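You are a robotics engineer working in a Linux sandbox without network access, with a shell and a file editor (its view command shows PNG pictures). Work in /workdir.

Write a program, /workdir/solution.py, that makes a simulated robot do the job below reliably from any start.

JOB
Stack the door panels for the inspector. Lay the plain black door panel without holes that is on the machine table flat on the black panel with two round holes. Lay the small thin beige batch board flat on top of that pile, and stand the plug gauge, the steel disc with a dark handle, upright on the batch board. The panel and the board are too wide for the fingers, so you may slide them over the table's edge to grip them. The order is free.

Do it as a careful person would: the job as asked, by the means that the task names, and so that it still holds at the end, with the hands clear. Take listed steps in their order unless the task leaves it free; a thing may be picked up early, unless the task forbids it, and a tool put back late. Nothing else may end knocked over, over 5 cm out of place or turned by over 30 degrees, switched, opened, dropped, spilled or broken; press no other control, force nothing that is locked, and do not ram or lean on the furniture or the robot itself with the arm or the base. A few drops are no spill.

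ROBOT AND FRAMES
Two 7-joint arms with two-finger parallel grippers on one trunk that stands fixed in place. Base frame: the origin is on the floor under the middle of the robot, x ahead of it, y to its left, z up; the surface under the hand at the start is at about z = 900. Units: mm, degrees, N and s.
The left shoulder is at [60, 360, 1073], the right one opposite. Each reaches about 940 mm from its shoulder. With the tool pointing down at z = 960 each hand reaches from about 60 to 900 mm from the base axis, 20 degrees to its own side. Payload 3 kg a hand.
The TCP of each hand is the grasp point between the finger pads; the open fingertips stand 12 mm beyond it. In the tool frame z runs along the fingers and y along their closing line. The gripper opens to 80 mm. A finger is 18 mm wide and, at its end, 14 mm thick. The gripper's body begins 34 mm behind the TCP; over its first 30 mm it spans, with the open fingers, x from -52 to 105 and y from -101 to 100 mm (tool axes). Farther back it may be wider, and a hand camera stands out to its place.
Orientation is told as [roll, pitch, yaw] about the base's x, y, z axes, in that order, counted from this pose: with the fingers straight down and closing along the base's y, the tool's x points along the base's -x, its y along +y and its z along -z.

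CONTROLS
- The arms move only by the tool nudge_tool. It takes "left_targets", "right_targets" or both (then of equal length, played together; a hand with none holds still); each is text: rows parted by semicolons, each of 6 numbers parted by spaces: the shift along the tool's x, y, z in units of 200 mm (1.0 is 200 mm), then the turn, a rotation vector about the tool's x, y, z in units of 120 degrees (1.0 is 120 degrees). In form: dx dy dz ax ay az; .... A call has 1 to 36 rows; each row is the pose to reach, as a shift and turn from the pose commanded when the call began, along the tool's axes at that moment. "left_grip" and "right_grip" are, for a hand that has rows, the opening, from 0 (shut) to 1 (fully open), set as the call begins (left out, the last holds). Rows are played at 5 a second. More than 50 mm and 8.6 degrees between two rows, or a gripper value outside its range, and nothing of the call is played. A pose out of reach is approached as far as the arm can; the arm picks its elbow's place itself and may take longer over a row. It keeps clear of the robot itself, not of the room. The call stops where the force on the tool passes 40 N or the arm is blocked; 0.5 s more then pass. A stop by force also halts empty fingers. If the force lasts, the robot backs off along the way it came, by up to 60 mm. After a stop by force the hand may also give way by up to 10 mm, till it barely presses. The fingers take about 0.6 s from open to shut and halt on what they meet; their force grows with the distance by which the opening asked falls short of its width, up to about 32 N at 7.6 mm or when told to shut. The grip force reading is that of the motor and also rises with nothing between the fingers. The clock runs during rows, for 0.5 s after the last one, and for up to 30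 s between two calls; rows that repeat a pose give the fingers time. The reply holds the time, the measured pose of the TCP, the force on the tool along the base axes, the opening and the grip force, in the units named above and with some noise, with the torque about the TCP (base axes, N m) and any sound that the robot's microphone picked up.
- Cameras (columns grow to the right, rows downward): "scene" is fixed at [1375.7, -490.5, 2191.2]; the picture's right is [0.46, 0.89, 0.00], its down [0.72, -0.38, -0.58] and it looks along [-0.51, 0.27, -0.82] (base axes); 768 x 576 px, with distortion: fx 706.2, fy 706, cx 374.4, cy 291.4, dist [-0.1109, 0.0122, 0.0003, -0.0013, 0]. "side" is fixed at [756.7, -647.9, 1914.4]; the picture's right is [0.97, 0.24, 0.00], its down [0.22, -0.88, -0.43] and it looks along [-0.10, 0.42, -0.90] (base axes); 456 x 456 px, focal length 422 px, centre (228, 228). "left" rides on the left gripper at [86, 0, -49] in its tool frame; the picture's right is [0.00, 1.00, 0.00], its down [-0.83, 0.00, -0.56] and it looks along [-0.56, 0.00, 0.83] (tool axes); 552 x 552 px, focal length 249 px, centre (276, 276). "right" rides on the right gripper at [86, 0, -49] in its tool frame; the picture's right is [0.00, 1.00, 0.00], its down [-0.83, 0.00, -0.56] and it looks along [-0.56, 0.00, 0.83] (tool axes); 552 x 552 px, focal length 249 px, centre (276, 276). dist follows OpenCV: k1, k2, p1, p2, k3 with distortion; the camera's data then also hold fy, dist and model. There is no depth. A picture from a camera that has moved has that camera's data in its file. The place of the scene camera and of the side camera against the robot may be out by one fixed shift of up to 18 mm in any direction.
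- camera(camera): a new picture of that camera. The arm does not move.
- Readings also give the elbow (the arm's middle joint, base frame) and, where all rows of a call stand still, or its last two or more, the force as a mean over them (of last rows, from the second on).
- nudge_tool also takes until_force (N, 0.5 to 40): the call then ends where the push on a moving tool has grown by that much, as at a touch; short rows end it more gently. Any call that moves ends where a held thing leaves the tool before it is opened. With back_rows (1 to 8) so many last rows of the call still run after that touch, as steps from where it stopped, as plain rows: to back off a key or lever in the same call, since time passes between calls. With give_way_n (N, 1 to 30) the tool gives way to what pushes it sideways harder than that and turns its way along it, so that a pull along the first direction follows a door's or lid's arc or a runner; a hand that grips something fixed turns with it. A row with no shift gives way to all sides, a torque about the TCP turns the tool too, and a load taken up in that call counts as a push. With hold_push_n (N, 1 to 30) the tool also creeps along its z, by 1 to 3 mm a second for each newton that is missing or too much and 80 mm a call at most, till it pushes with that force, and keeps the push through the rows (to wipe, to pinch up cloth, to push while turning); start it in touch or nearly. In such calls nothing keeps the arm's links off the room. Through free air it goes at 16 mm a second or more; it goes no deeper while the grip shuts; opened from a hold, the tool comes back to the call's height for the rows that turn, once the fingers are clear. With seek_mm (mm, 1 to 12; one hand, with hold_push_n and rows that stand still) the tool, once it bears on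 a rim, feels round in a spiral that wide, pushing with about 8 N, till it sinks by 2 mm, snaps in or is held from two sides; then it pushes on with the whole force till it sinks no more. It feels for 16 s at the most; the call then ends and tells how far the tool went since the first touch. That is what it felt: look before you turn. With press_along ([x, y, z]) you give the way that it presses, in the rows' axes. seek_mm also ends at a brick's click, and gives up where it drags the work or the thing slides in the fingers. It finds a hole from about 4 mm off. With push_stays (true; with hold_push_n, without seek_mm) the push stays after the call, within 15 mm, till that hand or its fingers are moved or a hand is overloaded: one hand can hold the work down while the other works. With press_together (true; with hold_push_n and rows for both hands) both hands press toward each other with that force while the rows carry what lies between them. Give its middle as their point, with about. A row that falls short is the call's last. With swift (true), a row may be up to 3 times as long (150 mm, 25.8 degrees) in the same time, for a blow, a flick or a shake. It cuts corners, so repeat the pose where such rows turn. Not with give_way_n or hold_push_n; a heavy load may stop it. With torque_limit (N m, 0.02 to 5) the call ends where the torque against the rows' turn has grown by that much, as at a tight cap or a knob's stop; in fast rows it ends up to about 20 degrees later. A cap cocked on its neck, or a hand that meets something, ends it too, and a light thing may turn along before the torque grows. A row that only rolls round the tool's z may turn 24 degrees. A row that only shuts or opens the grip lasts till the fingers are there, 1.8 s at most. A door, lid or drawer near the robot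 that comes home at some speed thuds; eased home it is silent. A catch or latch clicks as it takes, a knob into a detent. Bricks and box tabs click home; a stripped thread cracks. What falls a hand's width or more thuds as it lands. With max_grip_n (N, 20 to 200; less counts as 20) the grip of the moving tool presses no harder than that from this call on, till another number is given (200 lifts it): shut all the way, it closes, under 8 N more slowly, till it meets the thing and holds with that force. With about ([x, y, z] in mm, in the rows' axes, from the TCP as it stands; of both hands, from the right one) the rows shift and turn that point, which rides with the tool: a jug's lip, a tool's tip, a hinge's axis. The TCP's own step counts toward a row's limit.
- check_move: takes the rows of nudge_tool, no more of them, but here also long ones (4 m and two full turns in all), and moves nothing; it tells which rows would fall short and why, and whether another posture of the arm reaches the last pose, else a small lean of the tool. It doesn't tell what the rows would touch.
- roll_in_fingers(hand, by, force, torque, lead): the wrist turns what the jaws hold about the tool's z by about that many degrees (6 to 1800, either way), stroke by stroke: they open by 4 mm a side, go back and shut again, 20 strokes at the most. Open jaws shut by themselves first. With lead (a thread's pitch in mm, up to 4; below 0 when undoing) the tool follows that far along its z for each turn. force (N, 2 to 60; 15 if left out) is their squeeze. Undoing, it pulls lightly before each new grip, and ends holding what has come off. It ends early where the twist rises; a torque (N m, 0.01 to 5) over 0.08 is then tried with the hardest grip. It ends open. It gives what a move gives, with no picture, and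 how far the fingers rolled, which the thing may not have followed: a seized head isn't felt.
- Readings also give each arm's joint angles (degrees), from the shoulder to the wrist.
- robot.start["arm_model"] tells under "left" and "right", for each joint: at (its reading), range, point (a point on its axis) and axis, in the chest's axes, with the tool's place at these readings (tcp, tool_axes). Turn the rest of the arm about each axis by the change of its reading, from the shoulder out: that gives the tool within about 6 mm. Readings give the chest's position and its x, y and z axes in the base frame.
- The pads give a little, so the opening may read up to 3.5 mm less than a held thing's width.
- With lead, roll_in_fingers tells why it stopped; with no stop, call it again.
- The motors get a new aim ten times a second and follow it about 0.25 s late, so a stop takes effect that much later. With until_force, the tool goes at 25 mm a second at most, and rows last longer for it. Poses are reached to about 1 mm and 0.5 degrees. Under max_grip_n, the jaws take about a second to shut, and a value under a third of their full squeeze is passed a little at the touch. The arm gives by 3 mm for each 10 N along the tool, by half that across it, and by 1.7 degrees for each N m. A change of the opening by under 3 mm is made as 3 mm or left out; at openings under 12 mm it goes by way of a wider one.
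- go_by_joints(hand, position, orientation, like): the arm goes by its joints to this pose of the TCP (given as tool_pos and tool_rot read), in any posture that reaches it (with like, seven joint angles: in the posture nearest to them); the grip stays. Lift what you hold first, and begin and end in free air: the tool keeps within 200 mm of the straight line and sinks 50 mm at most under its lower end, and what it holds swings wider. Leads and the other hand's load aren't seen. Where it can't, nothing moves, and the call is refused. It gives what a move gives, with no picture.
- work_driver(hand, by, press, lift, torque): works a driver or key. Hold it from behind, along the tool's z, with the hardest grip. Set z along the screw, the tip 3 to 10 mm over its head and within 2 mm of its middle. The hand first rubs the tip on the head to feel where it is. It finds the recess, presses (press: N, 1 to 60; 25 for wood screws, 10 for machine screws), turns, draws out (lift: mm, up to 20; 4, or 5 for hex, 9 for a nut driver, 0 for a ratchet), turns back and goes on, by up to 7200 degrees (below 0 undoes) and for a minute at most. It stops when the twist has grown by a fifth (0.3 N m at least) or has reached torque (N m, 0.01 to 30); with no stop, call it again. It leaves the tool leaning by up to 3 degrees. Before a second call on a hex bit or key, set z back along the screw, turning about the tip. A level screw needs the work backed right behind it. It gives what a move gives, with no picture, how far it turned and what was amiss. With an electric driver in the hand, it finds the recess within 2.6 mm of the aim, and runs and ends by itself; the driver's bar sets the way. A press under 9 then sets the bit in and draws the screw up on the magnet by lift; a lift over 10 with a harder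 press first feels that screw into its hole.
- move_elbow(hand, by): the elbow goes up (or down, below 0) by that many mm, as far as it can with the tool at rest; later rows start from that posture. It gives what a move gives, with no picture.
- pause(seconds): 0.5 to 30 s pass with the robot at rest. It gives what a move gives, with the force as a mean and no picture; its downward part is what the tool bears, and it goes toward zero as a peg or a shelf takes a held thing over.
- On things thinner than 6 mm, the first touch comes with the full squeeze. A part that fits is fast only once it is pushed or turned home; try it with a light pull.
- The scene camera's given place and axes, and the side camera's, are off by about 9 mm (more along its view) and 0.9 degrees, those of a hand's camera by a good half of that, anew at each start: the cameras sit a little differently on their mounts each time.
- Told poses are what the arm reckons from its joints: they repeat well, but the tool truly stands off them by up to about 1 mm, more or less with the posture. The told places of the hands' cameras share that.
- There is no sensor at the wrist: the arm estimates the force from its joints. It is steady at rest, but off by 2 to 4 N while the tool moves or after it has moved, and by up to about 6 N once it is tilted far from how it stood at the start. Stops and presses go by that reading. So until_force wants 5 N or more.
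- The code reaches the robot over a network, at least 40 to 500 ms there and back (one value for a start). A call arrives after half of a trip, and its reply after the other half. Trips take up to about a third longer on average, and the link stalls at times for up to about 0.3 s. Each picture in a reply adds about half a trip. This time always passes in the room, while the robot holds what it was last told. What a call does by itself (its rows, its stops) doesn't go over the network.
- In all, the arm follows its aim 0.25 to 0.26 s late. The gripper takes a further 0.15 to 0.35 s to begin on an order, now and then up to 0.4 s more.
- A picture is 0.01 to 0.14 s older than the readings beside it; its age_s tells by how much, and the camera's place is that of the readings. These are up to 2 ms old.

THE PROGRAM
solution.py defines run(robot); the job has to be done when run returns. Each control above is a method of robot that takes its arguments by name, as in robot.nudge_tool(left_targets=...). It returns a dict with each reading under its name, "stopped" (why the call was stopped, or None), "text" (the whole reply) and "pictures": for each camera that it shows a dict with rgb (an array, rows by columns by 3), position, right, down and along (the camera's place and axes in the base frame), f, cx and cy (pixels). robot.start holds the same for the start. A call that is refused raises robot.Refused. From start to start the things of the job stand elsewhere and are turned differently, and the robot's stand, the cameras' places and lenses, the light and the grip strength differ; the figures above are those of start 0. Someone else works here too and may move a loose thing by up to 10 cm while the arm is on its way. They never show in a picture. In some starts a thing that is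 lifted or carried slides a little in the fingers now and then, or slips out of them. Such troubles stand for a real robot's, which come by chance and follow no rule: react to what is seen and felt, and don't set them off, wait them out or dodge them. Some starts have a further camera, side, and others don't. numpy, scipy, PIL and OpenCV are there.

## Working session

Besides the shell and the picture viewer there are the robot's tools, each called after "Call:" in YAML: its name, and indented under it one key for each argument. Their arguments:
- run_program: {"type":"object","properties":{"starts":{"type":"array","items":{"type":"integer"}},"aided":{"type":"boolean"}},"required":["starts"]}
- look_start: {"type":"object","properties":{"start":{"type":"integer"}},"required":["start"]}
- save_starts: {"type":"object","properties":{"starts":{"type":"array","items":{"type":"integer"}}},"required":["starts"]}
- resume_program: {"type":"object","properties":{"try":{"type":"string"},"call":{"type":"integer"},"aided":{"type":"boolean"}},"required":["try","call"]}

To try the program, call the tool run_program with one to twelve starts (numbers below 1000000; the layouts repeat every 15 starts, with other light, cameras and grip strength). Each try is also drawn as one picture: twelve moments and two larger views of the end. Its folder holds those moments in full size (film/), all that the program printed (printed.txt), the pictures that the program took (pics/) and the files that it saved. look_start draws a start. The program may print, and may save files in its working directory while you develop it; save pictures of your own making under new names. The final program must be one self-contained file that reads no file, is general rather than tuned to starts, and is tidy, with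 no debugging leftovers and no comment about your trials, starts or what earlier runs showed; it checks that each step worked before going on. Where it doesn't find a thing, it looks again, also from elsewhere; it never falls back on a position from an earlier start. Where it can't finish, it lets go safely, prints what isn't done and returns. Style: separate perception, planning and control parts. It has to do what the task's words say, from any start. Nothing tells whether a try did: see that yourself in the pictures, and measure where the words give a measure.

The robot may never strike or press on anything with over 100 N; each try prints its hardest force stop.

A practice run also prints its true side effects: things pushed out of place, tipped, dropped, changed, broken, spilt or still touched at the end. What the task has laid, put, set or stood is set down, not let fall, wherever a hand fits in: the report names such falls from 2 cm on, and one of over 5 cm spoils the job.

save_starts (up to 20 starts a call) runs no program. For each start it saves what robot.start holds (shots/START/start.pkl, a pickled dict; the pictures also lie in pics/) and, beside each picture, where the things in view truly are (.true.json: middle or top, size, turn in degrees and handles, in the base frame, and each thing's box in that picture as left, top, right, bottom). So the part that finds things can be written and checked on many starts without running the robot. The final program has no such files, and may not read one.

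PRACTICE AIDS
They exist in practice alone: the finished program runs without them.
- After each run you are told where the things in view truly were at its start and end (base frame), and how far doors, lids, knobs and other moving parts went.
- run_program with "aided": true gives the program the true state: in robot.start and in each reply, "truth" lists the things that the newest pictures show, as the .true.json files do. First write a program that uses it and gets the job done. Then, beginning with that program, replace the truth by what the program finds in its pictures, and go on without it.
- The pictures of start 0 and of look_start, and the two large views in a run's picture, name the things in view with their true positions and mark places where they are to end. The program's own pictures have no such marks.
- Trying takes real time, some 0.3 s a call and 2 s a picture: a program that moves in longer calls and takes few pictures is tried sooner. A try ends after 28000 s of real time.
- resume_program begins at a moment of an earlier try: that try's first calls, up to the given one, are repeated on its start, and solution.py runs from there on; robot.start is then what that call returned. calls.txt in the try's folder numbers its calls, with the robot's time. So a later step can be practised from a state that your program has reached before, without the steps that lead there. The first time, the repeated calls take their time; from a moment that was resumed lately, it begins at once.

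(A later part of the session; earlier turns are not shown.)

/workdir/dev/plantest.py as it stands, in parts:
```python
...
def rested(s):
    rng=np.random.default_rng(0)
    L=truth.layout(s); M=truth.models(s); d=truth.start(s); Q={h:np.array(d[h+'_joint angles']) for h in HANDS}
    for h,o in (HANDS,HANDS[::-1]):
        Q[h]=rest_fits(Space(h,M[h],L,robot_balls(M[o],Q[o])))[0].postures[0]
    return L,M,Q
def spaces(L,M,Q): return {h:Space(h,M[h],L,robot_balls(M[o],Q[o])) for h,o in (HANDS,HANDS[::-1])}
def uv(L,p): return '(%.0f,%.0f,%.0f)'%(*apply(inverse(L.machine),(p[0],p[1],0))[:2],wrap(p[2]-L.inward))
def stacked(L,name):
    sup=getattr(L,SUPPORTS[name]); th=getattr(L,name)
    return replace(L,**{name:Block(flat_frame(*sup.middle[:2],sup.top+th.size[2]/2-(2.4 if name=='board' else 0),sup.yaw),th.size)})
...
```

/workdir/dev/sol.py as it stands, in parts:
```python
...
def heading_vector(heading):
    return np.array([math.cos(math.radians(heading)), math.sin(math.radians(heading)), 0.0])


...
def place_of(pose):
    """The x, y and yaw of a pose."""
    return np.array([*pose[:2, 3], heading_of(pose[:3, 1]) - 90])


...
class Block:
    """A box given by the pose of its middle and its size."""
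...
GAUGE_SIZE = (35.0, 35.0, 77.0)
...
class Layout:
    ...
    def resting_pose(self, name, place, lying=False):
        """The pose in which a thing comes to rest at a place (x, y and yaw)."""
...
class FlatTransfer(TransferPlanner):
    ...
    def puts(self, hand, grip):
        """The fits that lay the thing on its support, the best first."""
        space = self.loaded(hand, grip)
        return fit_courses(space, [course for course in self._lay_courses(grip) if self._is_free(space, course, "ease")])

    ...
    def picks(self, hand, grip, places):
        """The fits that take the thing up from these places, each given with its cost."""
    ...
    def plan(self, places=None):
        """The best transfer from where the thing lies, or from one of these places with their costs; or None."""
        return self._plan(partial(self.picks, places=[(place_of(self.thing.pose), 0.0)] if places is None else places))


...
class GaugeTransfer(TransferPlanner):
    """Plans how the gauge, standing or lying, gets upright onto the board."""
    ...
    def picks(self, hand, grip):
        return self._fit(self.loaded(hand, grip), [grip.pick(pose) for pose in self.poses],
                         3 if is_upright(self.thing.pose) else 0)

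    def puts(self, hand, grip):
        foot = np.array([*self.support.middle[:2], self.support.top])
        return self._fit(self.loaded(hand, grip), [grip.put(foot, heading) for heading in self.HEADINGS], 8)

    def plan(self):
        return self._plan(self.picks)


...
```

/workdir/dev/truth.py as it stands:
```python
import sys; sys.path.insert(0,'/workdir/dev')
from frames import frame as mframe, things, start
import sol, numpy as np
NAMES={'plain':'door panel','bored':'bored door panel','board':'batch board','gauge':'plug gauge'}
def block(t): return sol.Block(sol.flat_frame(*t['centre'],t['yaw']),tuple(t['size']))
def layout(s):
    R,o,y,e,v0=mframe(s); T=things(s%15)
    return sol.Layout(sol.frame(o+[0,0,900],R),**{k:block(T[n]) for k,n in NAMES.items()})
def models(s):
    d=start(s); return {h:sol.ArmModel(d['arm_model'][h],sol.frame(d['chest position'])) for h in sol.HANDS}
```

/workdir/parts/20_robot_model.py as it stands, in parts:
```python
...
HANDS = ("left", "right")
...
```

```bash
cd /workdir && cat parts/50_space.py parts/52_motion.py
```

```text
# ======================================================================================
# Planning: free space
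# ======================================================================================

def ball_grid(size, spacing):
    """Balls that stand for a flat thing or a post of this size: place and radius."""
    radius = min(size) / 2
    lines = [np.linspace(radius - s / 2, s / 2 - radius, math.ceil((s - 2 * radius) / spacing) + 1)
             for s in size]
    return np.array([(*place, radius) for place in itertools.product(*lines)])


def moved_balls(pose, balls):
    return np.column_stack([apply(pose, balls[:, :3]), balls[:, 3]])


def ball_middles(poses, balls):
    """The middles of balls that ride on a frame, for many poses of it."""
    return balls[:, :3] @ poses[:, :3, :3].transpose(0, 2, 1) + poses[:, None, :3, 3]


def ball_gaps(middles, radii, other_middles, other_radii):
    """The least gap between two sets of balls, for many postures."""
    middles, other_middles = middles.astype(np.float32), other_middles.astype(np.float32)
    squares = (dot(middles, middles)[..., :, None] + dot(other_middles, other_middles)[..., None, :]
               - 2 * middles @ np.swapaxes(other_middles, -1, -2))
    return (np.sqrt(np.maximum(squares, 0)) - (radii[:, None] + other_radii).astype(np.float32)).min((1, 2))


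def hand_balls(opening=FULL_OPENING):
    finger = FINGER_BALLS + (0, opening / 2, 0, 0)
    return np.concatenate([HAND_BALLS, finger, finger * (1, -1, 1, 1)])


def robot_balls(model, posture):
    """Balls that fill an arm and its hand where they are."""
    middles, tools = model.balls(np.array([posture], float))
    return np.concatenate([np.column_stack([middles[0], ARM_BALLS[:, 4]]), moved_balls(tools[0], hand_balls()[::3])])


class Obstacles:
    """Rounded boxes, and how far balls are from them."""

    def __init__(self, blocks_and_radii):
        blocks, radii = zip(*blocks_and_radii)
        inverses = np.array([inverse(block.pose) for block in blocks], np.float32)
        self.turns = inverses[:, :3, :3].transpose(1, 0, 2).reshape(-1, 3)
        self.shifts = inverses[:, :3, 3].T.reshape(-1, 1)
        self.halves = (np.array([block.size for block in blocks], np.float32) / 2).T.reshape(-1, 1)
        self.radii = np.array(radii, np.float32)[:, None]

    @staticmethod
    def of(layout, leave_out=(), gauge_margin=8):
        parts = {name: (layout.part(name), part[3]) for name, part in MACHINE_PARTS.items()}
        parts |= {name: (thing, gauge_margin if name == "gauge" else 1) for name, thing in layout.things().items()}
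        return Obstacles([(block, radius + layout.doubt) for name, (block, radius) in parts.items()
                          if name not in leave_out])

    def distance(self, points):
        beyond = self.turns @ points.reshape(-1, 3).T.astype(np.float32)
        beyond += self.shifts
        np.abs(beyond, out=beyond)
        beyond -= self.halves
        np.maximum(beyond, 0, out=beyond)
        beyond *= beyond
        gaps = np.sqrt(beyond.reshape(3, len(self.radii), -1).sum(0)) - self.radii
        return gaps.min(0).reshape(points.shape[:-1])

    def clearance(self, middles, radii):
        """The least gap between the boxes and each set of balls (sets x balls x 3)."""
        return np.concatenate([(self.distance(middles[first:first + 64]) - radii).min(1)
                               for first in range(0, len(middles), 64)])

    def clearance_of(self, balls, poses):
        """The least gap between the boxes and balls that ride on a frame, for each pose of it."""
        return self.clearance(ball_middles(poses, balls), balls[:, 3])


@dataclass(frozen=True)
class Load:
    """A held thing and the rules for carrying it."""
    balls: np.ndarray           # in the tool frame
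    level_axis: int             # this axis of the tool stays level
    upward: np.ndarray          # this direction of the tool frame stays near the vertical,
    most_lean: float            # within so many degrees


class Space:
    """The room that one arm moves in: tells how much clearance its poses and postures have."""

    ARM_MARGIN = 10.0           # kept between the arm and the room
    OTHER_ARM_MARGIN = 40.0
    JOINT_MARGIN = 6.0          # degrees kept from the joints' ends
    MOST_STRAIN = 28.0          # near this, the arm is too close to a singular posture
    BASE = ARM_BALLS[:, 0] <= 2
    UPPER = ARM_BALLS[:, 0] <= 4
    WRIST = ARM_BALLS[:, 3] >= 560
    STAND = Obstacles([(Block.spanning(np.eye(4), *ranges), 10) for ranges in STAND])

    def __init__(self, hand, model, layout, other_arm, load=None):
        """other_arm are the balls that fill the other arm."""
        self.hand, self.model, self.layout, self.load = hand, model, layout, load
        self.other_arm = other_arm
        self.room = Obstacles.of(layout)
        self.riders = np.concatenate([hand_balls()[::2]] + ([] if load is None else [load.balls[::2]]))

    def without(self, *names):
        return Space(self.hand, self.model, self.layout.without(*names), self.other_arm, self.load)

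    def holding(self, load):
        return Space(self.hand, self.model, self.layout, self.other_arm, load)

    def hand_clearance(self, tools, opening=FULL_OPENING):
        return self.room.clearance_of(hand_balls(opening), tools)

    def arm_clearance(self, postures):
        """The clearance of the arm from the room, and of arm, hand and load from the robot."""
        arm, tools = self.model.balls(postures)
        radii = ARM_BALLS[:, 4]
        riders = ball_middles(tools, self.riders)
        outer = np.concatenate([arm[:, ~self.BASE], riders], axis=1)
        outer_radii = np.concatenate([radii[~self.BASE], self.riders[:, 3]])
        other = self.other_arm
        return np.min([
            self.room.clearance(arm[:, ~self.BASE], radii[~self.BASE] + self.ARM_MARGIN),
            self.STAND.clearance(outer, outer_radii),
            ball_gaps(arm[:, self.BASE], radii[self.BASE], arm[:, self.WRIST], radii[self.WRIST]) - 10,
            ball_gaps(arm[:, self.UPPER], radii[self.UPPER], riders, self.riders[:, 3]) - 15,
            ball_gaps(outer, outer_radii, other[:, :3], other[:, 3]) - self.OTHER_ARM_MARGIN,
            (self.model.limit_margin(postures) - self.JOINT_MARGIN) * 4], axis=0)

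    def load_clearance(self, tools):
        """How well the load keeps off the room, and stays upright and low over the table."""
        middles = tools[:, :3, :3] @ self.load.balls[:, :3].mean(0) + tools[:, :3, 3]
        lean = np.degrees(np.arccos(np.clip(tools[:, 2, :3] @ self.load.upward, -1, 1)))
        return np.min([self.room.clearance_of(self.load.balls, tools), (self.load.most_lean - lean) * 3,
                       10 + self.layout.depth_of(middles) / 5,
                       10 + (self.layout.table_height + 330 - middles[:, 2]) / 10], axis=0)

    def tool_clearance(self, tools):
        free = self.hand_clearance(tools)
        return free if self.load is None else np.minimum(free, self.load_clearance(tools))

    def clearance(self, postures):
        return np.minimum(self.arm_clearance(postures), self.tool_clearance(self.model.tools(postures)))

    def levelled(self, postures):
        """The nearest postures in which the load is level."""
        for _ in range(0 if self.load is None else 3):
            links = self.model.links(postures)
            level = links[:, 6, :3, :3] @ self.model.tool_at_zero[:3, self.load.level_axis]
            axes = np.einsum("njab,jb->nja", links[:, :, :3, :3], self.model.axes)
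            slopes = axes[..., 0] * level[:, None, 1] - axes[..., 1] * level[:, None, 0]
            motion = slopes / JOINT_LEVERS
            postures = postures - np.degrees(motion * (level[:, 2] / (dot(motion, slopes) + 1e-4))[:, None])
        return postures

    def postures_for(self, tools, least=0.0, spacing=8.0):
        """The free postures that reach these tool poses: number of the pose, posture, clearance."""
        source, postures = self.model.solve(np.asarray(tools), spacing)
        if not len(source):
            return source, postures, np.zeros(0)
        clearance = self.arm_clearance(postures)
        free = clearance >= least
        return source[free], postures[free], clearance[free]

    def follow(self, postures, steps):
        """Where the arm's controller takes postures along steps of tool poses (one row for each).

        Gives the postures and the least clearance so far at every step; a run is given up, with a
        clearance of minus infinity, after it has met something or fallen behind.
        """
        path = np.zeros(steps.shape[:2] + (7,))
        clearance = np.full(steps.shape[:2], -np.inf)
        running, least = np.arange(len(postures)), np.full(len(postures), np.inf)
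        for index in range(steps.shape[1]):
            if not len(running):
                break
            postures, strain = self.model.track(postures, steps[running, index])
            least = np.min([least, self.arm_clearance(postures), (self.MOST_STRAIN - strain) * 2], axis=0)
            path[running, index], clearance[running, index] = postures, least
            going = least > -self.ARM_MARGIN
            running, postures, least = running[going], postures[going], least[going]
        return path, clearance
# ======================================================================================
# Planning: motions of one arm
# ======================================================================================

JOINT_LEVERS = np.array([9.0, 9.0, 6.0, 7.0, 3.5, 4.0, 2.0])    # mm that the arm moves for a degree
AMPLE = 25.0                # a clearance of this many mm is all that is asked for


def joint_distance(a, b):
    return np.abs(a - b) @ JOINT_LEVERS


def tightness(clearance):
    """The cost of having less than ample clearance."""
    lack = np.clip(AMPLE - clearance, 0, 1e3)
    return 1.5 * lack + lack ** 2 / 5


@dataclass
class Course:
    """Named legs of tool poses that a hand goes through one after the other."""
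    legs: dict
    cost: float = 0.0
    opening: float = FULL_OPENING
    manner: object = None       # how the hand slides the thing
    place: np.ndarray = None    # where the thing lies that the course picks up
    outcome: np.ndarray = None  # the pose in which the course leaves the thing

    @cached_property
    def steps(self):
        poses = [pose for leg in self.legs.values() for pose in leg]
        return np.concatenate([poses[:1], interpolate(poses[0], poses[1:])]) if poses[1:] else np.array(poses)

    def shifted(self, by):
        return replace(self, legs={name: [shifted(pose, by) for pose in leg] for name, leg in self.legs.items()})


@dataclass
class Fit:
    """A course, and postures in which an arm can go through it."""
    hand: str
    course: Course
    postures: np.ndarray
    clearance: float

    @property
    def cost(self):
        return self.course.cost + tightness(self.clearance)


def padded(runs):
    """Runs of poses as one array; the shorter ones stand still at their ends."""
    longest = max(len(run) for run in runs)
    return np.array([run[np.minimum(np.arange(longest), len(run) - 1)] for run in runs])


def starting_postures(space, tools, most):
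    """For each tool pose up to so many free postures that differ well: numbers and postures."""
    source, postures, clearance = space.postures_for(np.reshape(tools, (-1, 4, 4)), least=2.0, spacing=6.0)
    chosen = []
    for number in np.unique(source):
        own = np.flatnonzero(source == number)
        worth = np.minimum(clearance[own], 2 * AMPLE) + AMPLE
        apart = np.full(len(own), 1e4)
        for _ in range(min(most, len(own))):
            best = np.argmax(apart * worth)
            chosen.append(own[best])
            apart = np.minimum(apart, joint_distance(postures[own], postures[own[best]]))
    return source[chosen], postures[chosen]


def fit_courses(space, courses, most=8):
    """All found ways in which the arm can go through one of the courses, the best first."""
    if not courses:
        return []
    reached, _, _ = space.postures_for([course.steps[-1] for course in courses])
    courses = [courses[number] for number in np.unique(reached)]
    if not courses:
        return []
    source, postures = starting_postures(space, [course.steps[0] for course in courses], most)
    paths, clearance = space.follow(postures, padded([course.steps for course in courses])[source])
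    fits = [Fit(space.hand, courses[number], path[:len(courses[number].steps)], least)
            for number, path, least in zip(source, paths, clearance[:, -1]) if least >= 0]
    return sorted(fits, key=lambda fit: fit.cost)


def course_clearance(space, posture, steps):
    """The least clearance of the arm when it goes through the steps from this posture."""
    return space.follow(np.array([posture]), steps[None])[1][0, -1]


class Router:
    """Finds a way from one of the starts to one of the goals by growing a tree from either side.

    Its lines are straight between postures, bent only to keep a load level.
    """

    STEP = 40.0

    def __init__(self, space, starts, goals, wanted, random):
        self.space, self.wanted, self.random = space, wanted, random
        self.starts, self.goals = np.array(starts), np.array(goals)
        self.ends = np.concatenate([self.starts, self.goals])
        self.at_ends = space.clearance(self.ends)

    def find(self, rounds):
        """The postures of a way in short steps and the numbers of its start and goal, or None."""
        trees = [[[start] for start in self.starts], [[goal] for goal in self.goals]]
        side, grown, aims = 0, trees[0], [np.zeros((0, 7))] * 2
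        for round_ in range(2 * rounds):
            ways = self._join(grown, trees[1 - side])
            if ways:
                way = min(ways, key=self._length)
                way = self._shorten(way if side == 0 else way[::-1])
                return (way, int(joint_distance(self.starts, way[0]).argmin()),
                        int(joint_distance(self.goals, way[-1]).argmin()))
            if round_ % 10 == 0:
                more = self._free_postures()
                aims = [np.concatenate([own, more]) for own in aims]
            side = round_ % 2
            if not len(aims[side]):
                break
            grown, aims[side] = self._grow(trees[side], trees[1 - side], aims[side])
        return None

    @staticmethod
    def _length(way):
        return np.linalg.norm(np.diff(way, axis=0) * JOINT_LEVERS, axis=1).sum()

    def _spare(self, postures):
        """The clearance beyond what is needed; near the way's ends less will do."""
        needed = (self.at_ends - 2 + 0.03 * joint_distance(postures[:, None], self.ends)).min(1)
        return self.space.clearance(postures) - np.minimum(needed, self.wanted)

    def _lines(self, starts, ends):
        """The free beginning of each line, as postures, and whether that is all of it."""
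        counts = np.ceil(joint_distance(starts, ends) / self.STEP).astype(int) + 1
        postures = self.space.levelled(np.concatenate(
            [np.linspace(start, end, count + 1) for start, end, count in zip(starts, ends, counts)]))
        free = self._spare(postures) >= 0
        free[1:] &= joint_distance(postures[1:], postures[:-1]) < 2.5 * self.STEP
        firsts = np.cumsum(counts + 1)[:-1]
        return [(line[1:], True) if ok[1:].all() else (line[1:1 + np.argmin(ok[1:])], False)
                for line, ok in zip(np.split(postures, firsts), np.split(free, firsts))]

    def _creep(self, stems, aims, steps=14, tries=8):
        """Lengthens branches toward their aims by small steps that feel round what is in the way."""
        branches, going = [list(stem) for stem in stems], np.arange(len(stems))
        for _ in range(steps):
            tips = np.array([branches[number][-1] for number in going])
            left = (aims[going] - tips) * JOINT_LEVERS
            moves = unit(unit(left + 1e-6)[:, None] + self.random.normal(0, 0.5, (len(going), tries, 7)))
            trials = self.space.levelled((tips[:, None] + 0.7 * self.STEP * moves / JOINT_LEVERS).reshape(-1, 7))
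            spare, trials = self._spare(trials).reshape(-1, tries), trials.reshape(-1, tries, 7)
            gain = (np.linalg.norm(left, axis=1)[:, None]
                    - np.linalg.norm((aims[going, None] - trials) * JOINT_LEVERS, axis=2))
            worth = np.where(spare >= 0, gain + 1.5 * np.minimum(spare, 12), -np.inf)
            for number, trial, value in zip(going, trials, worth):
                if value.max() > 0:
                    branches[number].append(trial[value.argmax()])
            going = going[worth.max(1) > 0]
            if not len(going):
                break
        return branches

    @staticmethod
    def _nearest(tree, postures):
        tips = spatial.cKDTree([branch[-1] * JOINT_LEVERS for branch in tree])
        distances, numbers = tips.query(postures * JOINT_LEVERS, p=1)
        return [tree[number] for number in numbers], distances

    def _join(self, branches, other_tree):
        """Reaches from the other tree toward the branches; gives the ways that this completes."""
        stems, distances = self._nearest(other_tree, np.array([branch[-1] for branch in branches]))
        branches, stems = zip(*[(branches[number], stems[number]) for number in np.argsort(distances)[:4]])
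        aims = np.array([branch[-1] for branch in branches])
        for _ in range(2):
            lines = self._lines(np.array([stem[-1] for stem in stems]), aims)
            stems = [stem + list(line) for stem, (line, _) in zip(stems, lines)]
            ways = [np.array(branch[:-1] + stem[::-1]) for branch, stem, (_, whole) in zip(branches, stems, lines)
                    if whole]
            if ways:
                return ways
            stems = self._creep(stems, aims)
        other_tree += stems
        return []

    def _free_postures(self, count=1200):
        """Free postures whose tools are scattered around the straight ways between the ends."""
        space, random = self.space, self.random
        first, last = (random.choice(space.model.tools(ends), count) for ends in (self.starts, self.goals))
        places = first[:, :3, 3] + random.random((count, 1)) * (last - first)[:, :3, 3]
        places += random.normal((0, 0, 50), (80, 80, 70), (count, 3))
        axes = np.where(random.random((count, 1, 1)) < 0.5, first, last)[:, :3, :3]
        tilt_axis = np.eye(3)[1 if space.load is None else space.load.level_axis]
        tools = frames(places, turn_about(UP, random.normal(0, 50, count)) @ axes
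                       @ turn_about(tilt_axis, random.normal(0, 30, count)))
        tools = tools[space.tool_clearance(tools) > self.wanted + 4]
        source, postures, _ = space.postures_for(tools, self.wanted + 4, spacing=15.0)
        return postures[random.random(len(source)) < 5 / np.bincount(source)[source]]

    def _grow(self, tree, other_tree, aims, count=10):
        """Adds branches toward some of the aims, those near both trees first; gives the rest too."""
        stems, distances = self._nearest(tree, aims)
        order = distances * self.random.uniform(0.7, 1.5, len(aims)) + 0.6 * self._nearest(other_tree, aims)[1]
        chosen = np.argsort(order + 1e4 * (distances < 4 * self.STEP))[:count]
        grown = self._creep([stems[number] for number in chosen], aims[chosen], steps=22)
        tree += grown
        return grown, np.delete(aims, chosen, axis=0)

    def _shorten(self, way):
        for round_ in range(16):
            firsts = self.random.integers(0, len(way), 6)
            pairs = np.column_stack([firsts, np.minimum(firsts + self.random.integers(4, 40, 6), len(way) - 1)])
            if round_ < 3:
                pairs[0, 0], pairs[1, 1] = 0, len(way) - 1
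            lines = self._lines(*way[pairs.T])
            free_from, parts = 0, []
            for (first, last), (line, whole) in sorted(zip(pairs, lines), key=lambda cut: tuple(cut[0])):
                if whole and free_from <= first < last:
                    parts += [way[free_from:first + 1], line[:-1]]
                    free_from = last
            way = np.concatenate(parts + [way[free_from:]])
        return way


def plan_approach(space, start, fits, random):
    """A way to the beginning of one of the fits, by their cost and nearness: way and fit, or None."""
    fits = sorted(fits, key=lambda fit: fit.cost + joint_distance(start, fit.postures[0]) / 60)
    for count, wanted, rounds in ((2, AMPLE, 4), (8, AMPLE, 15), (30, AMPLE / 2, 40), (30, 4, 60)):
        goals = [fit.postures[0] for fit in fits[:count]]
        found = goals and Router(space, [start], goals, wanted, random).find(rounds)
        if found:
            return found[0], fits[found[2]]
    return None


def rest_fits(space):
    """Postures in which an idle arm is folded up beside the robot."""
    postures = np.array([(turn, lean, 0, bend, 0, 180 - bend - lean, 0)
                         for turn in range(-150, -30, 10) for lean, bend in ((-30, 130), (-45, 140), (-20, 110))],
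                        float)
    fits = [Fit(space.hand, Course({"rest": [space.model.tool(posture)]}, abs(posture[0] + 100) + max(0, 80 - gap)),
                posture[None], gap) for posture, gap in zip(postures, space.clearance(postures)) if gap >= AMPLE]
    return sorted(fits, key=lambda fit: fit.cost)
```

```bash
cd /workdir && cat parts/42_shapes.py parts/44_search.py; cat dev/plantest.py
```

```text
# ======================================================================================
# Perception: what the machine and the things look like
# ======================================================================================

@dataclass(frozen=True)
class Shape:
    """The edges and the spots of colour by which something is known, in its own frame."""
    edges: np.ndarray
    spots: dict                 # colour: points; the first colour is that of its middle, too
    lever: float                # how far its edges are from the axis about which it may be turned
    period: float               # it looks the same after a turn of so many degrees
    stride: float               # mm between the places that a search tries first
    clearness: float            # the share of its edges that a picture usually shows
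    lighter: np.ndarray = None  # points that are lighter than the spots of its first colour

    @property
    def body(self):
        """The first colour and its spots."""
        return next(iter(self.spots.items()))


def edge_rows(points, pieces, face, other_face, weight, offset=0.0):
    """Samples of edges as rows of 14 numbers.

    The point, the piece of edge that it stands for, the normals of the two faces that meet there (it
    shows if one of them does), its weight, and how far aside it is seen (on something round).
    """
    rows = np.zeros((len(points), 14), np.float32)
    for columns, values in zip(np.split(rows, (3, 6, 9, 12, 13), axis=1),
                               (points, pieces, face, other_face, weight, offset)):
        columns[:] = values
    return rows


def line_edge(start, end, spacing, face, other_face, weight=1.0, offset=0.0):
    way = np.subtract(end, start)
    count = max(1, round(np.linalg.norm(way) / spacing))
    points = start + (np.arange(count)[:, None] + 0.5) / count * way
    return edge_rows(points, way / count, face, other_face, weight, offset)


def rim_edges(corners, spacing, face=None, weight=1.0):
    """A level outline; it shows with that face, or where the wall on its right-hand side does."""
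    ends = np.roll(corners, -1, 0)
    return np.concatenate([line_edge(start, end, spacing, wall, wall if face is None else face, weight)
                           for start, end, wall in zip(corners, ends, unit(np.cross(ends - corners, UP)))])


def box_edges(x, y, z, spacing):
    """The top and the foot of a box that spans these ranges."""
    top = Block.spanning(np.eye(4), x, y, z).outline()
    return np.concatenate([rim_edges(top, spacing, UP), rim_edges(top - (z[1] - z[0]) * UP, spacing)])


def ring_edges(middle, radius, count, face=None, weight=1.0):
    outward = turn_about(UP, np.arange(count) * 360 / count)[:, :, 0]
    return edge_rows(middle + radius * outward, np.cross(UP, outward) * 2 * math.pi * radius / count,
                     outward, outward if face is None else face, weight)


def post_edges(foot, height, radius, spacing):
    """The two sides of an upright cylinder."""
    return np.concatenate([line_edge(foot, foot + height * UP, spacing, AHEAD, -AHEAD, offset=side * radius)
                           for side in (-1, 1)])


def spot_grid(xs, ys, zs):
    return np.array(list(itertools.product(xs, ys, zs)), np.float32)


def panel_shape(bored):
    x, y, z = ((-side / 2, side / 2) for side in PANEL_SIZE)
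    field = Block.spanning(np.eye(4), (-132, 132), (-65, 65), z).outline()
    edges = [box_edges(x, y, z, 20), rim_edges(field[::-1], 22, weight=0.6)]
    spots = {"dark": spot_grid((-165, -80, 0, 80, 165), (-80, 0, 80), z[1:])}
    if not bored:
        return Shape(np.concatenate(edges), spots | {"not warm": spot_grid((-121, 121), (-90, 90), z[1:])},
                     180, 180, 20, 0.9)
    holes = spot_grid((-121.5, 121.5), (-90,), z[1:])
    return Shape(np.concatenate(edges + [ring_edges(hole, 17.5, 8, UP) for hole in holes]),
                 spots | {"warm": holes}, 180, 360, 20, 0.9)


def board_shape():
    top = Block(np.eye(4), BOARD_SIZE).outline()
    return Shape(rim_edges(top, 10, UP), {"beige": spot_grid((-60, 0, 60), (-20, 0, 20), top[:1, 2])}, 70, 180, 10, 0.9)


def gauge_shape():
    foot = -GAUGE_SIZE[2] / 2 * UP
    disc = foot + 12.5 * UP
    edges = [post_edges(foot + 20 * UP, 55, 10.5, 6), ring_edges(-foot, 10, 14, UP), ring_edges(disc, 17.5, 20, UP),
             ring_edges(disc, 7.5, 8), ring_edges(foot, 17.5, 14, weight=0.5)]
    return Shape(np.concatenate(edges), {"black": spot_grid((0,), (0,), (-5, 10, 25))}, 0, 0, 6, 0.8,
                 lighter=ring_edges(disc, 14, 8)[:, :3])


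def machine_shape():
    edges = [line_edge((0, -1500, 0), (0, 638, 0), 40, UP, -AHEAD),
             box_edges((347, 373), (-113, 240), (0, 16), 25),                   # the fence
             box_edges((277, 537), (-1270, -1092), (0, 24), 40),                # the hinge tray
             box_edges((564, 602), (-879, -359), (134, 332), 40)]               # the control box
    edges += [line_edge((x, y, 134), (x, y, 332), 30, np.sign(x - 583) * AHEAD, np.sign(y + 619) * LEFT)
              for x in (564, 602) for y in (-879, -359)]
    for head in np.array([(145, 0, 236), (145, 244, 236)]):
        edges += [post_edges(head, 64, 42, 20), ring_edges(head, 42, 14), post_edges(head + 150 * UP, 90, 23, 30)]
    return Shape(np.concatenate(edges), {}, 700, 360, 25, 0.7)


SHAPES = {"machine": machine_shape(), "bored": panel_shape(True), "plain": panel_shape(False),
          "board": board_shape(), "gauge": gauge_shape()}
LYING_GAUGE = replace(SHAPES["gauge"], lever=40, period=360, stride=8)

# In the tool frame, but for y: where the back of a finger's pad meets the finger, as the hand's camera sees it.
PAD_BORDER = np.concatenate([np.linspace((8, 0, -2.8), (8, 0, 9.2), 8), np.linspace((6, 0, -4.8), (-8, 0, -4.8), 8)])
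PAD_THICKNESS = 10.0
# ======================================================================================
# Perception: finding a shape in one picture
# ======================================================================================

NEIGHBOURS = np.array(list(itertools.product((-1, 0, 1), repeat=3)), float)
CHANCE = 0.5                # a place whose quality is under this speaks against the thing


@dataclass(frozen=True)
class Sighting:
    """Where one picture shows a thing."""
    camera: str
    error: np.ndarray           # of the camera's mount, as it was taken to be
    distance: float
    place: np.ndarray
    covariance: np.ndarray
    sensitivity: np.ndarray     # how the place changes with the error of the camera's mount
    extent: float               # how many pixels of its edges ought to show
    share: float                # how much of the whole thing that is
    quality: float              # about 1 if they do show and its colours are right
    calibrates: bool = True     # whether it is safe enough from mistakes to tell how the camera sits

    @property
    def evidence(self):
        return self.extent * (self.quality - CHANCE)

    @property
    def is_good(self):
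        return self.quality > 0.72 and self.extent > 40 and self.share > 0.1

    @property
    def is_whole(self):
        """Whether it is enough to know the thing by."""
        return self.is_good and self.share > 0.55


class Matcher:
    """Rates places (x, y and yaw) of a shape by how well they fit one picture."""

    BLUR = 1.5                  # pixels by which an edge may be off at the best

    def __init__(self, view, shape, rest, depths):
        """rest is the shape's height and tilt, as a pose; depths tell what hides it."""
        self.view, self.shape, self.rest, self.depths = view, shape, rest, depths
        self.camera = view.pose

    def _poses(self, places, mount=np.eye(4)):
        """The shape's poses in the camera's frame."""
        return np.float32(inverse(self.camera @ mount) @ place_frames(places) @ self.rest)

    @staticmethod
    def _turned(poses, vectors):
        return (poses[:, :3, :3].reshape(-1, 3) @ vectors.T).reshape(len(poses), 3, -1).swapaxes(0, 1)

    def _project(self, poses, points):
        """Picture coordinates (in focal lengths) and depths of points, for each pose."""
        x, y, z = self._turned(poses, points) + poses[:, :3, 3].T[..., None]
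        z = np.maximum(z, 1)
        return x / z, y / z, z

    def _edges(self, poses, edges):
        """Picture coordinates, depths and pieces (in pixels) of edge samples, and whether they face the camera."""
        points, pieces, face, other_face, _, offsets = np.split(edges, (3, 6, 9, 12, 13), axis=1)
        x, y, z = self._project(poses, points)
        along = self._turned(poses, pieces)
        across, down = (along[0] - x * along[2]) / z, (along[1] - y * along[2]) / z
        if offsets.any():
            # the plane through the eye and a cylinder's axis has the normal (down, -across, slant)
            slant = y * across - x * down
            aside = offsets.T * np.sqrt(across ** 2 + down ** 2 + slant ** 2) / (across ** 2 + down ** 2 + 1e-12) / z
            x, y = x + aside * down, y - aside * across
        eyes = -np.einsum("kij,ki->kj", poses[:, :3, :3], poses[:, :3, 3])
        facing = (eyes @ face.T > dot(face, points)) | (eyes @ other_face.T > dot(other_face, points))
        return x, y, z, across * self.view.focus, down * self.view.focus, facing

    def _look_up(self, layers, x, y, z, tolerance):
        """Whether the picture can show these points, and how near they come to what is wanted there."""
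        view = self.view
        row, column = view.pixels(x, y)
        shown = view.valid[row, column] & (z > 30) & (z < self.depths[row // COARSE, column // COARSE])
        slack = np.maximum(tolerance * view.focus / z, self.BLUR)
        return shown, np.exp(-0.5 * (view.gaps[layers, row, column] / slack) ** 2)

    def _colour(self, poses, colour, points, tolerance):
        return self._look_up(DIRECTIONS + COLOURS.index(colour), *self._project(poses, points), tolerance)

    def _match(self, poses, tolerance, every=1):
        """For each pose: the edge samples' weights, which of them are shown and matched, and the quality."""
        edges = self.shape.edges[::every]
        x, y, z, across, down, facing = self._edges(poses, edges)
        layers = np.rint(np.arctan2(down, across) * (DIRECTIONS / math.pi)).astype(np.int32) % DIRECTIONS
        shown, matches = self._look_up(layers, x, y, z, tolerance)
        lengths = np.minimum(np.hypot(across, down), np.linalg.norm(edges[:, 3:6], axis=1))
        weights = lengths * (every * edges[:, 12]) * facing
        quality = dot(weights * shown, matches) / (dot(weights, shown) + 1e-6) / self.shape.clearness
        for colour, points in self.shape.spots.items():
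            in_sight, right = self._colour(poses, colour, points, tolerance)
            quality -= 1.5 * dot(in_sight, 1 - right) / (in_sight.sum(1) + 0.5)
        if self.shape.lighter is not None:
            light, dark = (self.view.lightness[self.view.pixels(*self._project(poses, points)[:2])].mean(1)
                           for points in (self.shape.lighter, self.shape.body[1]))
            steepness = unit(poses[:, :3, 3]) @ -self.camera[2, :3]      # seen from low down, steel mirrors the room
            quality -= np.clip(1.5 * (0.25 - light + dark), 0, 0.5) * np.clip((steepness - 0.4) / 0.3, 0, 1)
        return weights, shown, matches, quality

    def evidence(self, places, tolerance, every=1):
        rated = (self._match(self._poses(part), tolerance, every)
                 for part in np.array_split(places, len(places) // 500 + 1))
        return np.concatenate([dot(weights, shown) * (quality - CHANCE) for weights, shown, _, quality in rated])

    def steps(self, step):
        """A step in x, y and yaw that moves the shape's edges by about so many mm."""
        return np.array([step, step, math.degrees(step / self.shape.lever) if self.shape.lever else 0.0])

    def _climb(self, places, step, finest=0.5, cost=lambda places: 0.0):
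        """The best place near these, which lie about a step apart."""
        while True:
            best = places[np.argsort(cost(places) - self.evidence(places, 0.6 * step))[:10]]
            if step <= finest:
                return best[0]
            step /= 2
            places = np.unique(np.round((best[:, None] + NEIGHBOURS * self.steps(step)).reshape(-1, 3), 3), axis=0)

    def near(self, place, reach):
        """The sighting of the shape within about so many mm of a place."""
        count = min(5, math.ceil(reach / 5))
        offsets = np.array(list(itertools.product(range(-count, count + 1), repeat=3))) * self.steps(reach / count)
        weights, shown, _, _ = self._match(self._poses(place[None]), reach)

        def cost(places):
            away = (places - place) / np.maximum(self.steps(reach), 1e-6)
            return 0.04 * (dot(weights, shown) + 30) * dot(away, away)

        return self.sighting(self._climb(np.unique(place + offsets, axis=0), reach / count, cost=cost))

    def likely_places(self, middles):
        """The best few places of the shape with its middle at one of these points, a stride apart."""
        stride, (colour, spots) = self.shape.stride, self.shape.body
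        places = np.column_stack([middles[:, :2], np.zeros(len(middles))])
        shown, right = self._colour(self._poses(places), colour, spots.mean(0)[None], 0.6 * stride)
        yaws = np.arange(0, self.shape.period, self.steps(stride)[2]) if self.shape.lever else np.zeros(1)
        places = (places[(shown & (right > 0.4))[:, 0], None] + yaws[:, None] * UP).reshape(-1, 3)
        if not len(places):
            return []
        peaks = distinct(places, self.evidence(places, 0.6 * stride, every=2), self.steps(2.5 * stride), 12)
        return [self._climb(peak + NEIGHBOURS * self.steps(stride / 2), stride / 2, finest=1.5) for peak in peaks]

    def sighting(self, place):
        poses = self._poses(place[None])
        (weights,), (shown,), (matches,), (quality,) = self._match(poses, 0.0)
        x, y, z, across, down, _ = self._edges(poses, self.shape.edges)
        moved_x, moved_y = self._edges(np.concatenate(
            [self._poses(place + 0.1 * np.eye(3)),
             *(self._poses(place[None], mount_frame(error)) for error in 0.1 * np.eye(6))]), self.shape.edges)[:2]
        slopes = ((moved_x - x) * down - (moved_y - y) * across) * self.view.focus / 0.1 / (np.hypot(across, down) + 1e-6)
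        information = (slopes * (weights * shown * (matches > 0.5)) / 30) @ np.float64(slopes.T)
        covariance = np.linalg.inv(information[:3, :3] + np.eye(3) / 100 ** 2)
        extent = dot(weights, shown)
        colours_shown = all(self._colour(poses, *spots, 0.0)[0].any() for spots in self.shape.spots.items())
        return Sighting(self.view.camera, self.view.error, np.linalg.norm(poses[0, :3, 3]), place, covariance,
                        covariance @ information[:3, 3:], extent, colours_shown * extent / (weights.sum() + 1e-6), quality)


def distinct(places, scores, apart, most):
    """The best places that differ from each other by more than so much."""
    places, chosen = places[np.argsort(-scores)[:4000]], []
    while len(places) and len(chosen) < most:
        chosen.append(places[0])
        places = places[(np.abs(places - places[0]) > apart).any(1)]
    return chosen


def hand_camera_shift(view, opening):
    """How far a hand's camera sits off its told place, by the borders between light fingers and dark pads.

    None if they are not seen.
    """
    def lightness(shifts, aside):
        border = np.concatenate([PAD_BORDER + side * (opening / 2 + PAD_THICKNESS + aside) * LEFT for side in (1, -1)])
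        points = apply(inverse(HAND_CAMERA), border) - shifts[:, None]
        columns, rows = (points[..., :2] / points[..., 2:] * view.focus + view.centre).T
        return ndimage.map_coordinates(view.lightness, (rows, columns), order=1, mode="nearest").mean(0)

    best = np.zeros(3)
    for step, count in ((1.0, 22), (0.2, 5)):
        shifts = best + step * np.array(list(itertools.product(range(-count, count + 1), repeat=3)))
        contrast = lightness(shifts, 0.6) - lightness(shifts, -0.6)
        best = shifts[contrast.argmax()]
    return best if contrast.max() > 0.4 else None
import truth,sol,numpy as np,time,sys
from sol import *
def rested(s):
    rng=np.random.default_rng(0)
    L=truth.layout(s); M=truth.models(s); d=truth.start(s); Q={h:np.array(d[h+'_joint angles']) for h in HANDS}
    for h,o in (HANDS,HANDS[::-1]):
        Q[h]=rest_fits(Space(h,M[h],L,robot_balls(M[o],Q[o])))[0].postures[0]
    return L,M,Q
def spaces(L,M,Q): return {h:Space(h,M[h],L,robot_balls(M[o],Q[o])) for h,o in (HANDS,HANDS[::-1])}
def uv(L,p): return '(%.0f,%.0f,%.0f)'%(*apply(inverse(L.machine),(p[0],p[1],0))[:2],wrap(p[2]-L.inward))
def stacked(L,name):
    sup=getattr(L,SUPPORTS[name]); th=getattr(L,name)
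    return replace(L,**{name:Block(flat_frame(*sup.middle[:2],sup.top+th.size[2]/2-(2.4 if name=='board' else 0),sup.yaw),th.size)})
if __name__=='__main__':
  for s in map(int,sys.argv[1:]):
    L,M,Q=rested(s); rng=np.random.default_rng(0)
    for name in ('plain','board'):
        S=spaces(L,M,Q); t=time.time()
        ft=FlatTransfer(S,name,15 if name=='plain' else 5,rng); sl=Slide(L,name); msg='NONE'
        tr=ft.plan(ft.edge_places(sl)); t1=time.time()-t
        if tr:
            hd=heading_of(tr.put.course.steps[0][:3,2]); sp=ft.loaded(tr.pick.hand,tr.grip)
            msg='%s r%d t%d spot %s cl %.0f | lay head %.0f cost %.0f cl %.0f | carry %d cl %.0f | t1 %.1f | from %s'%(tr.pick.hand[0],tr.grip.roll,tr.grip.tilt,uv(L,tr.pick.course.place),tr.pick.clearance,wrap(hd-L.inward),tr.put.course.cost,tr.put.clearance,len(tr.way),sp.clearance(tr.way).min(),t1,uv(L,sl.start))
            L2=L; goal=tr.pick.course.place
            for k in range(5):
                sl=Slide(L2,name); S=spaces(L2,M,Q); st=[]
                way=sl.way(goal)
                if way is None: msg+=' NO WAY'; break
                st=sorted([f for h in HANDS for f in sl.strokes(S[h],way)],key=lambda f:f.cost)
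                for alt in ([] if st else sl.sidesteps(goal)):
                    st=sorted([f for h in HANDS for f in sl.strokes(S[h],alt)],key=lambda f:f.cost)
                    if st: msg+=' SIDE'; break
                if not st: msg+=' NO STROKE'; break
                f=st[0]; th=Block(f.course.legs['slide'][-1]@inverse(f.course.legs['touch'][0])@sl.thing.pose,sl.thing.size); L2=replace(L2,**{name:th})
                msg+=' > %s%d c%d %s'%(f.hand[0],round(np.degrees(np.arcsin(min(1,-f.course.steps[0][2,2])))),f.clearance,uv(L,place_of(th.pose)))
                if np.linalg.norm(th.middle[:2]-goal[:2])<1 and abs(wrap(th.yaw-goal[2],180))<2: break
        print(s,name,msg,'t %.1f'%(time.time()-t),flush=True)
        L=stacked(L,name)
    S=spaces(L,M,Q); t=time.time(); tr=GaugeTransfer(S,rng).plan()
    print(s,'gauge',tr and (tr.pick.hand,tr.grip,round(tr.pick.clearance),round(tr.put.clearance),len(tr.way)),'t %.1f'%(time.time()-t))
```

```bash
cd /workdir && export OMP_NUM_THREADS=1 OPENBLAS_NUM_THREADS=1 && cat > dev/lying.py <<'EOF'
from plantest import *
for s in map(int,sys.argv[1:]):
    L,M,Q=rested(s); L=stacked(stacked(L,'plain'),'board'); rng=np.random.default_rng(s)
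    g=L.gauge.middle; msg=''
    for hd in range(0,360,45):
        place=np.array([*(g[:2]-40*heading_vector(L.inward)[:2]),L.inward+hd])
        L2=replace(L,gauge=Block(L.resting_pose('gauge',place,True),GAUGE_SIZE))
        P=GaugeTransfer(spaces(L2,M,Q),rng,lambda:0.0)
        n=[(len(P.picks(h,gr)),len(P.puts(h,gr))) for h in HANDS for gr in P.grips]
        msg+=' %d:%s'%(hd,'ok' if P.plan() else 'NO'+('c' if any(a and b for a,b in n) else 'p' if not any(a for a,b in n) else 'u'))
    print(s,uv(L,[*g[:2],0]),np.round(g[:2]),'pile',uv(L,place_of(L.bored.pose)),msg,flush=True)
EOF
cd dev && (python3 lying.py 0 1 2 3 4 5 6 7 > /tmp/a.txt 2>&1 & python3 lying.py 8 9 10 11 12 13 14 > /tmp/b.txt 2>&1; wait; cat /tmp/a.txt /tmp/b.txt); cat ../parts/20_robot_model.py | head -75
```

```text
0 (302,-462,0) [ 852. -103.] pile (112,-369,102)  0:NOp 45:NOp 90:NOp 135:NOp 180:NOp 225:NOp 270:NOp 315:NOp
1 (210,-231,45) [ 557. -447.] pile (188,-501,59)  0:NOp 45:ok 90:ok 135:ok 180:ok 225:NOp 270:NOp 315:NOp
2 (533,-421,-45) [774. 687.] pile (164,-490,88)  0:NOp 45:NOp 90:NOp 135:ok 180:ok 225:ok 270:NOp 315:NOp
3 (360,-591,45) [ 444. -701.] pile (141,-458,-96)  0:ok 45:ok 90:ok 135:NOp 180:NOp 225:NOp 270:ok 315:ok
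4 (517,-440,45) [ 697. -812.] pile (140,-526,-105)  0:NOp 45:NOp 90:NOp 135:ok 180:ok 225:ok 270:NOp 315:NOp
5 (404,-214,0) [904. 195.] pile (166,-565,108)  0:NOp 45:NOp 90:NOp 135:ok 180:ok 225:ok 270:NOp 315:NOp
6 (371,-453,0) [771.   6.] pile (201,-634,0)  0:NOp 45:ok 90:ok 135:ok 180:ok 225:NOp 270:NOp 315:NOp
7 (215,-234,45) [ 665. -417.] pile (196,-497,-96)  0:ok 45:ok 90:ok 135:ok 180:ok 225:NOp 270:NOp 315:NOp
8 (303,-220,45) [ 702. -505.] pile (116,-549,92)  0:ok 45:NOp 90:ok 135:ok 180:ok 225:ok 270:ok 315:ok
9 (370,-584,0) [ 820. -275.] pile (129,-499,-96)  0:NOp 45:NOp 90:ok 135:NOp 180:NOp 225:NOp 270:ok 315:ok
10 (420,-421,0) [870. 188.] pile (155,-665,-50)  0:NOp 45:NOp 90:ok 135:ok 180:ok 225:ok 270:NOp 315:NOp
11 (292,-218,0) [642. 191.] pile (295,-585,101)  0:ok 45:NOp 90:ok 135:ok 180:ok 225:ok 270:ok 315:ok
12 (514,-535,0) [864. -26.] pile (93,-485,95)  0:NOp 45:NOp 90:NOp 135:ok 180:ok 225:ok 270:NOp 315:NOp
13 (405,-565,0) [ 905. -206.] pile (147,-454,83)  0:NOp 45:NOp 90:NOp 135:NOp 180:NOp 225:ok 270:NOp 315:NOp
14 (252,-301,0) [602.   8.] pile (370,-586,179)  0:ok 45:ok 90:ok 135:ok 180:ok 225:ok 270:ok 315:ok
# ======================================================================================
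# Model of the robot: kinematics and shape
# ======================================================================================

HANDS = ("left", "right")
FINGERTIP = 12.0            # the fingertips stand this far beyond the TCP
FINGER_THICKNESS = 14.0
PALM = 34.0                 # the gripper's body begins this far behind the TCP
FULL_OPENING = 80.0
HAND_CAMERA = frame((86, 0, -49), np.array([[0, 1, 0], [-0.829, 0, -0.559], [-0.559, 0, 0.829]]).T)

# Balls that fill the right arm (the left is its mirror image): link, place from the shoulder
# with all joints at zero, radius.
ARM_BALLS = np.array([
    (1, 0, -70, 0, 60), (1, 0, -30, -50, 60), (1, 0, 0, -120, 60),
    (2, 0, 70, 0, 60), (2, 0, 0, 0, 62), (2, 0, 30, 60, 60), (2, 0, 0, 125, 60), (2, 0, 0, 180, 58),
    (3, 0, 0, 225, 60), (3, 35, 25, 270, 58), (3, 82, 58, 316, 55), (3, 82, 10, 316, 55),
    (4, 82, -58, 316, 55), (4, 40, -25, 365, 58), (4, 0, 0, 412, 58),
    (5, 0, 0, 470, 58), (5, 0, 35, 515, 52), (5, 0, 70, 560, 42), (5, 0, 85, 605, 40),
    (5, 0, 90, 650, 42), (5, 0, 75, 700, 54),
    (6, 0, 0, 700, 54), (6, -45, 0, 700, 52), (6, -88, 0, 660, 50), (6, -88, 0, 710, 50),
    (7, -88, 0, 760, 48), (7, -88, 0, 790, 46)], float)

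# Balls that fill the gripper's body and its camera: place in the tool frame, radius.
HAND_BALLS = np.array(
    [(x, y, -46, 13) for x in (-10, 10) for y in (-89, -60, -30, 0, 30, 60, 89)]
    + [(0, y, -75, 30) for y in (-73, -37, 0, 37, 73)]
    + [(0, -62, -118, 28), (0, 62, -118, 28), (-32, 0, -68, 28), (50, 0, -72, 24), (86, 0, -56, 30)], float)

# Balls that hold the wrist, on the tool's axis, with some room to spare.
WRIST_BALLS = np.array([(0, 0, -117, 56), (0, 0, -147, 58), (0, 0, -197, 60), (0, 0, -247, 60)], float)

# Balls that fill one finger: x, distance from the pad's face, z in the tool frame, radius.
FINGER_BALLS = np.array([(-3, 7, 5, 7.5), (3, 7, 5, 7.5), (0, 9, -8, 10), (0, 15, -24, 12)], float)

# The stand that carries the arms, and its mast: ranges of x, y and z in the base frame.
STAND = [((-230, 155), (-495, 495), (680, 742)),
         ((-235, -155), (-40, 40), (740, 1500)), ((-280, -60), (-130, 130), (1470, 1750)),
         ((-95, 135), (270, 450), (740, 830)), ((-95, 135), (-450, -270), (740, 830)),
         ((-10, 130), (290, 430), (830, 900)), ((-10, 130), (-430, -290), (830, 900))]


def turned(axis, angles, vectors):
    """Vectors turned about one axis, each by its own angle in radians."""
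    along = dot(vectors, axis)[..., None] * axis
    return (along + np.cos(angles)[..., None] * (vectors - along)
            + np.sin(angles)[..., None] * (vectors @ cross_matrix(axis).T))


def angle_about(axis, start, end):
    """The turn about an axis that takes one vector to the other."""
    return np.arctan2(dot(start @ cross_matrix(axis).T, end),
                      dot(start, end) - dot(start, axis) * dot(end, axis))


def angles_for(axis, vector, direction, wanted):
    """The two turns of a vector that give it the wanted part along a direction (NaN if none)."""
    fixed = dot(vector, axis) * dot(direction, axis)
    cosine, sine = dot(vector, direction) - fixed, dot(vector @ cross_matrix(axis).T, direction)
    with np.errstate(invalid="ignore", divide="ignore"):
        spread = np.arccos((wanted - fixed) / np.hypot(cosine, sine))
    return np.arctan2(sine, cosine) + np.array([spread, -spread])


class ArmModel:
    """Kinematics of one arm; every method works on many postures at once."""

    def __init__(self, description, chest):
        self.low, self.high = np.array(description["range"], float).T
        points = apply(chest, description["point"])
        axes = unit(np.array(description["axis"]) @ chest[:3, :3].T)
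        tool = chest @ frame(description["tcp"],
                             Rotation.from_matrix(np.array(description["tool_axes"]).T).as_matrix())
        self._set_joints(points, axes, tool)
        links = self.links(-np.array([description["at"]], float))[0]
```

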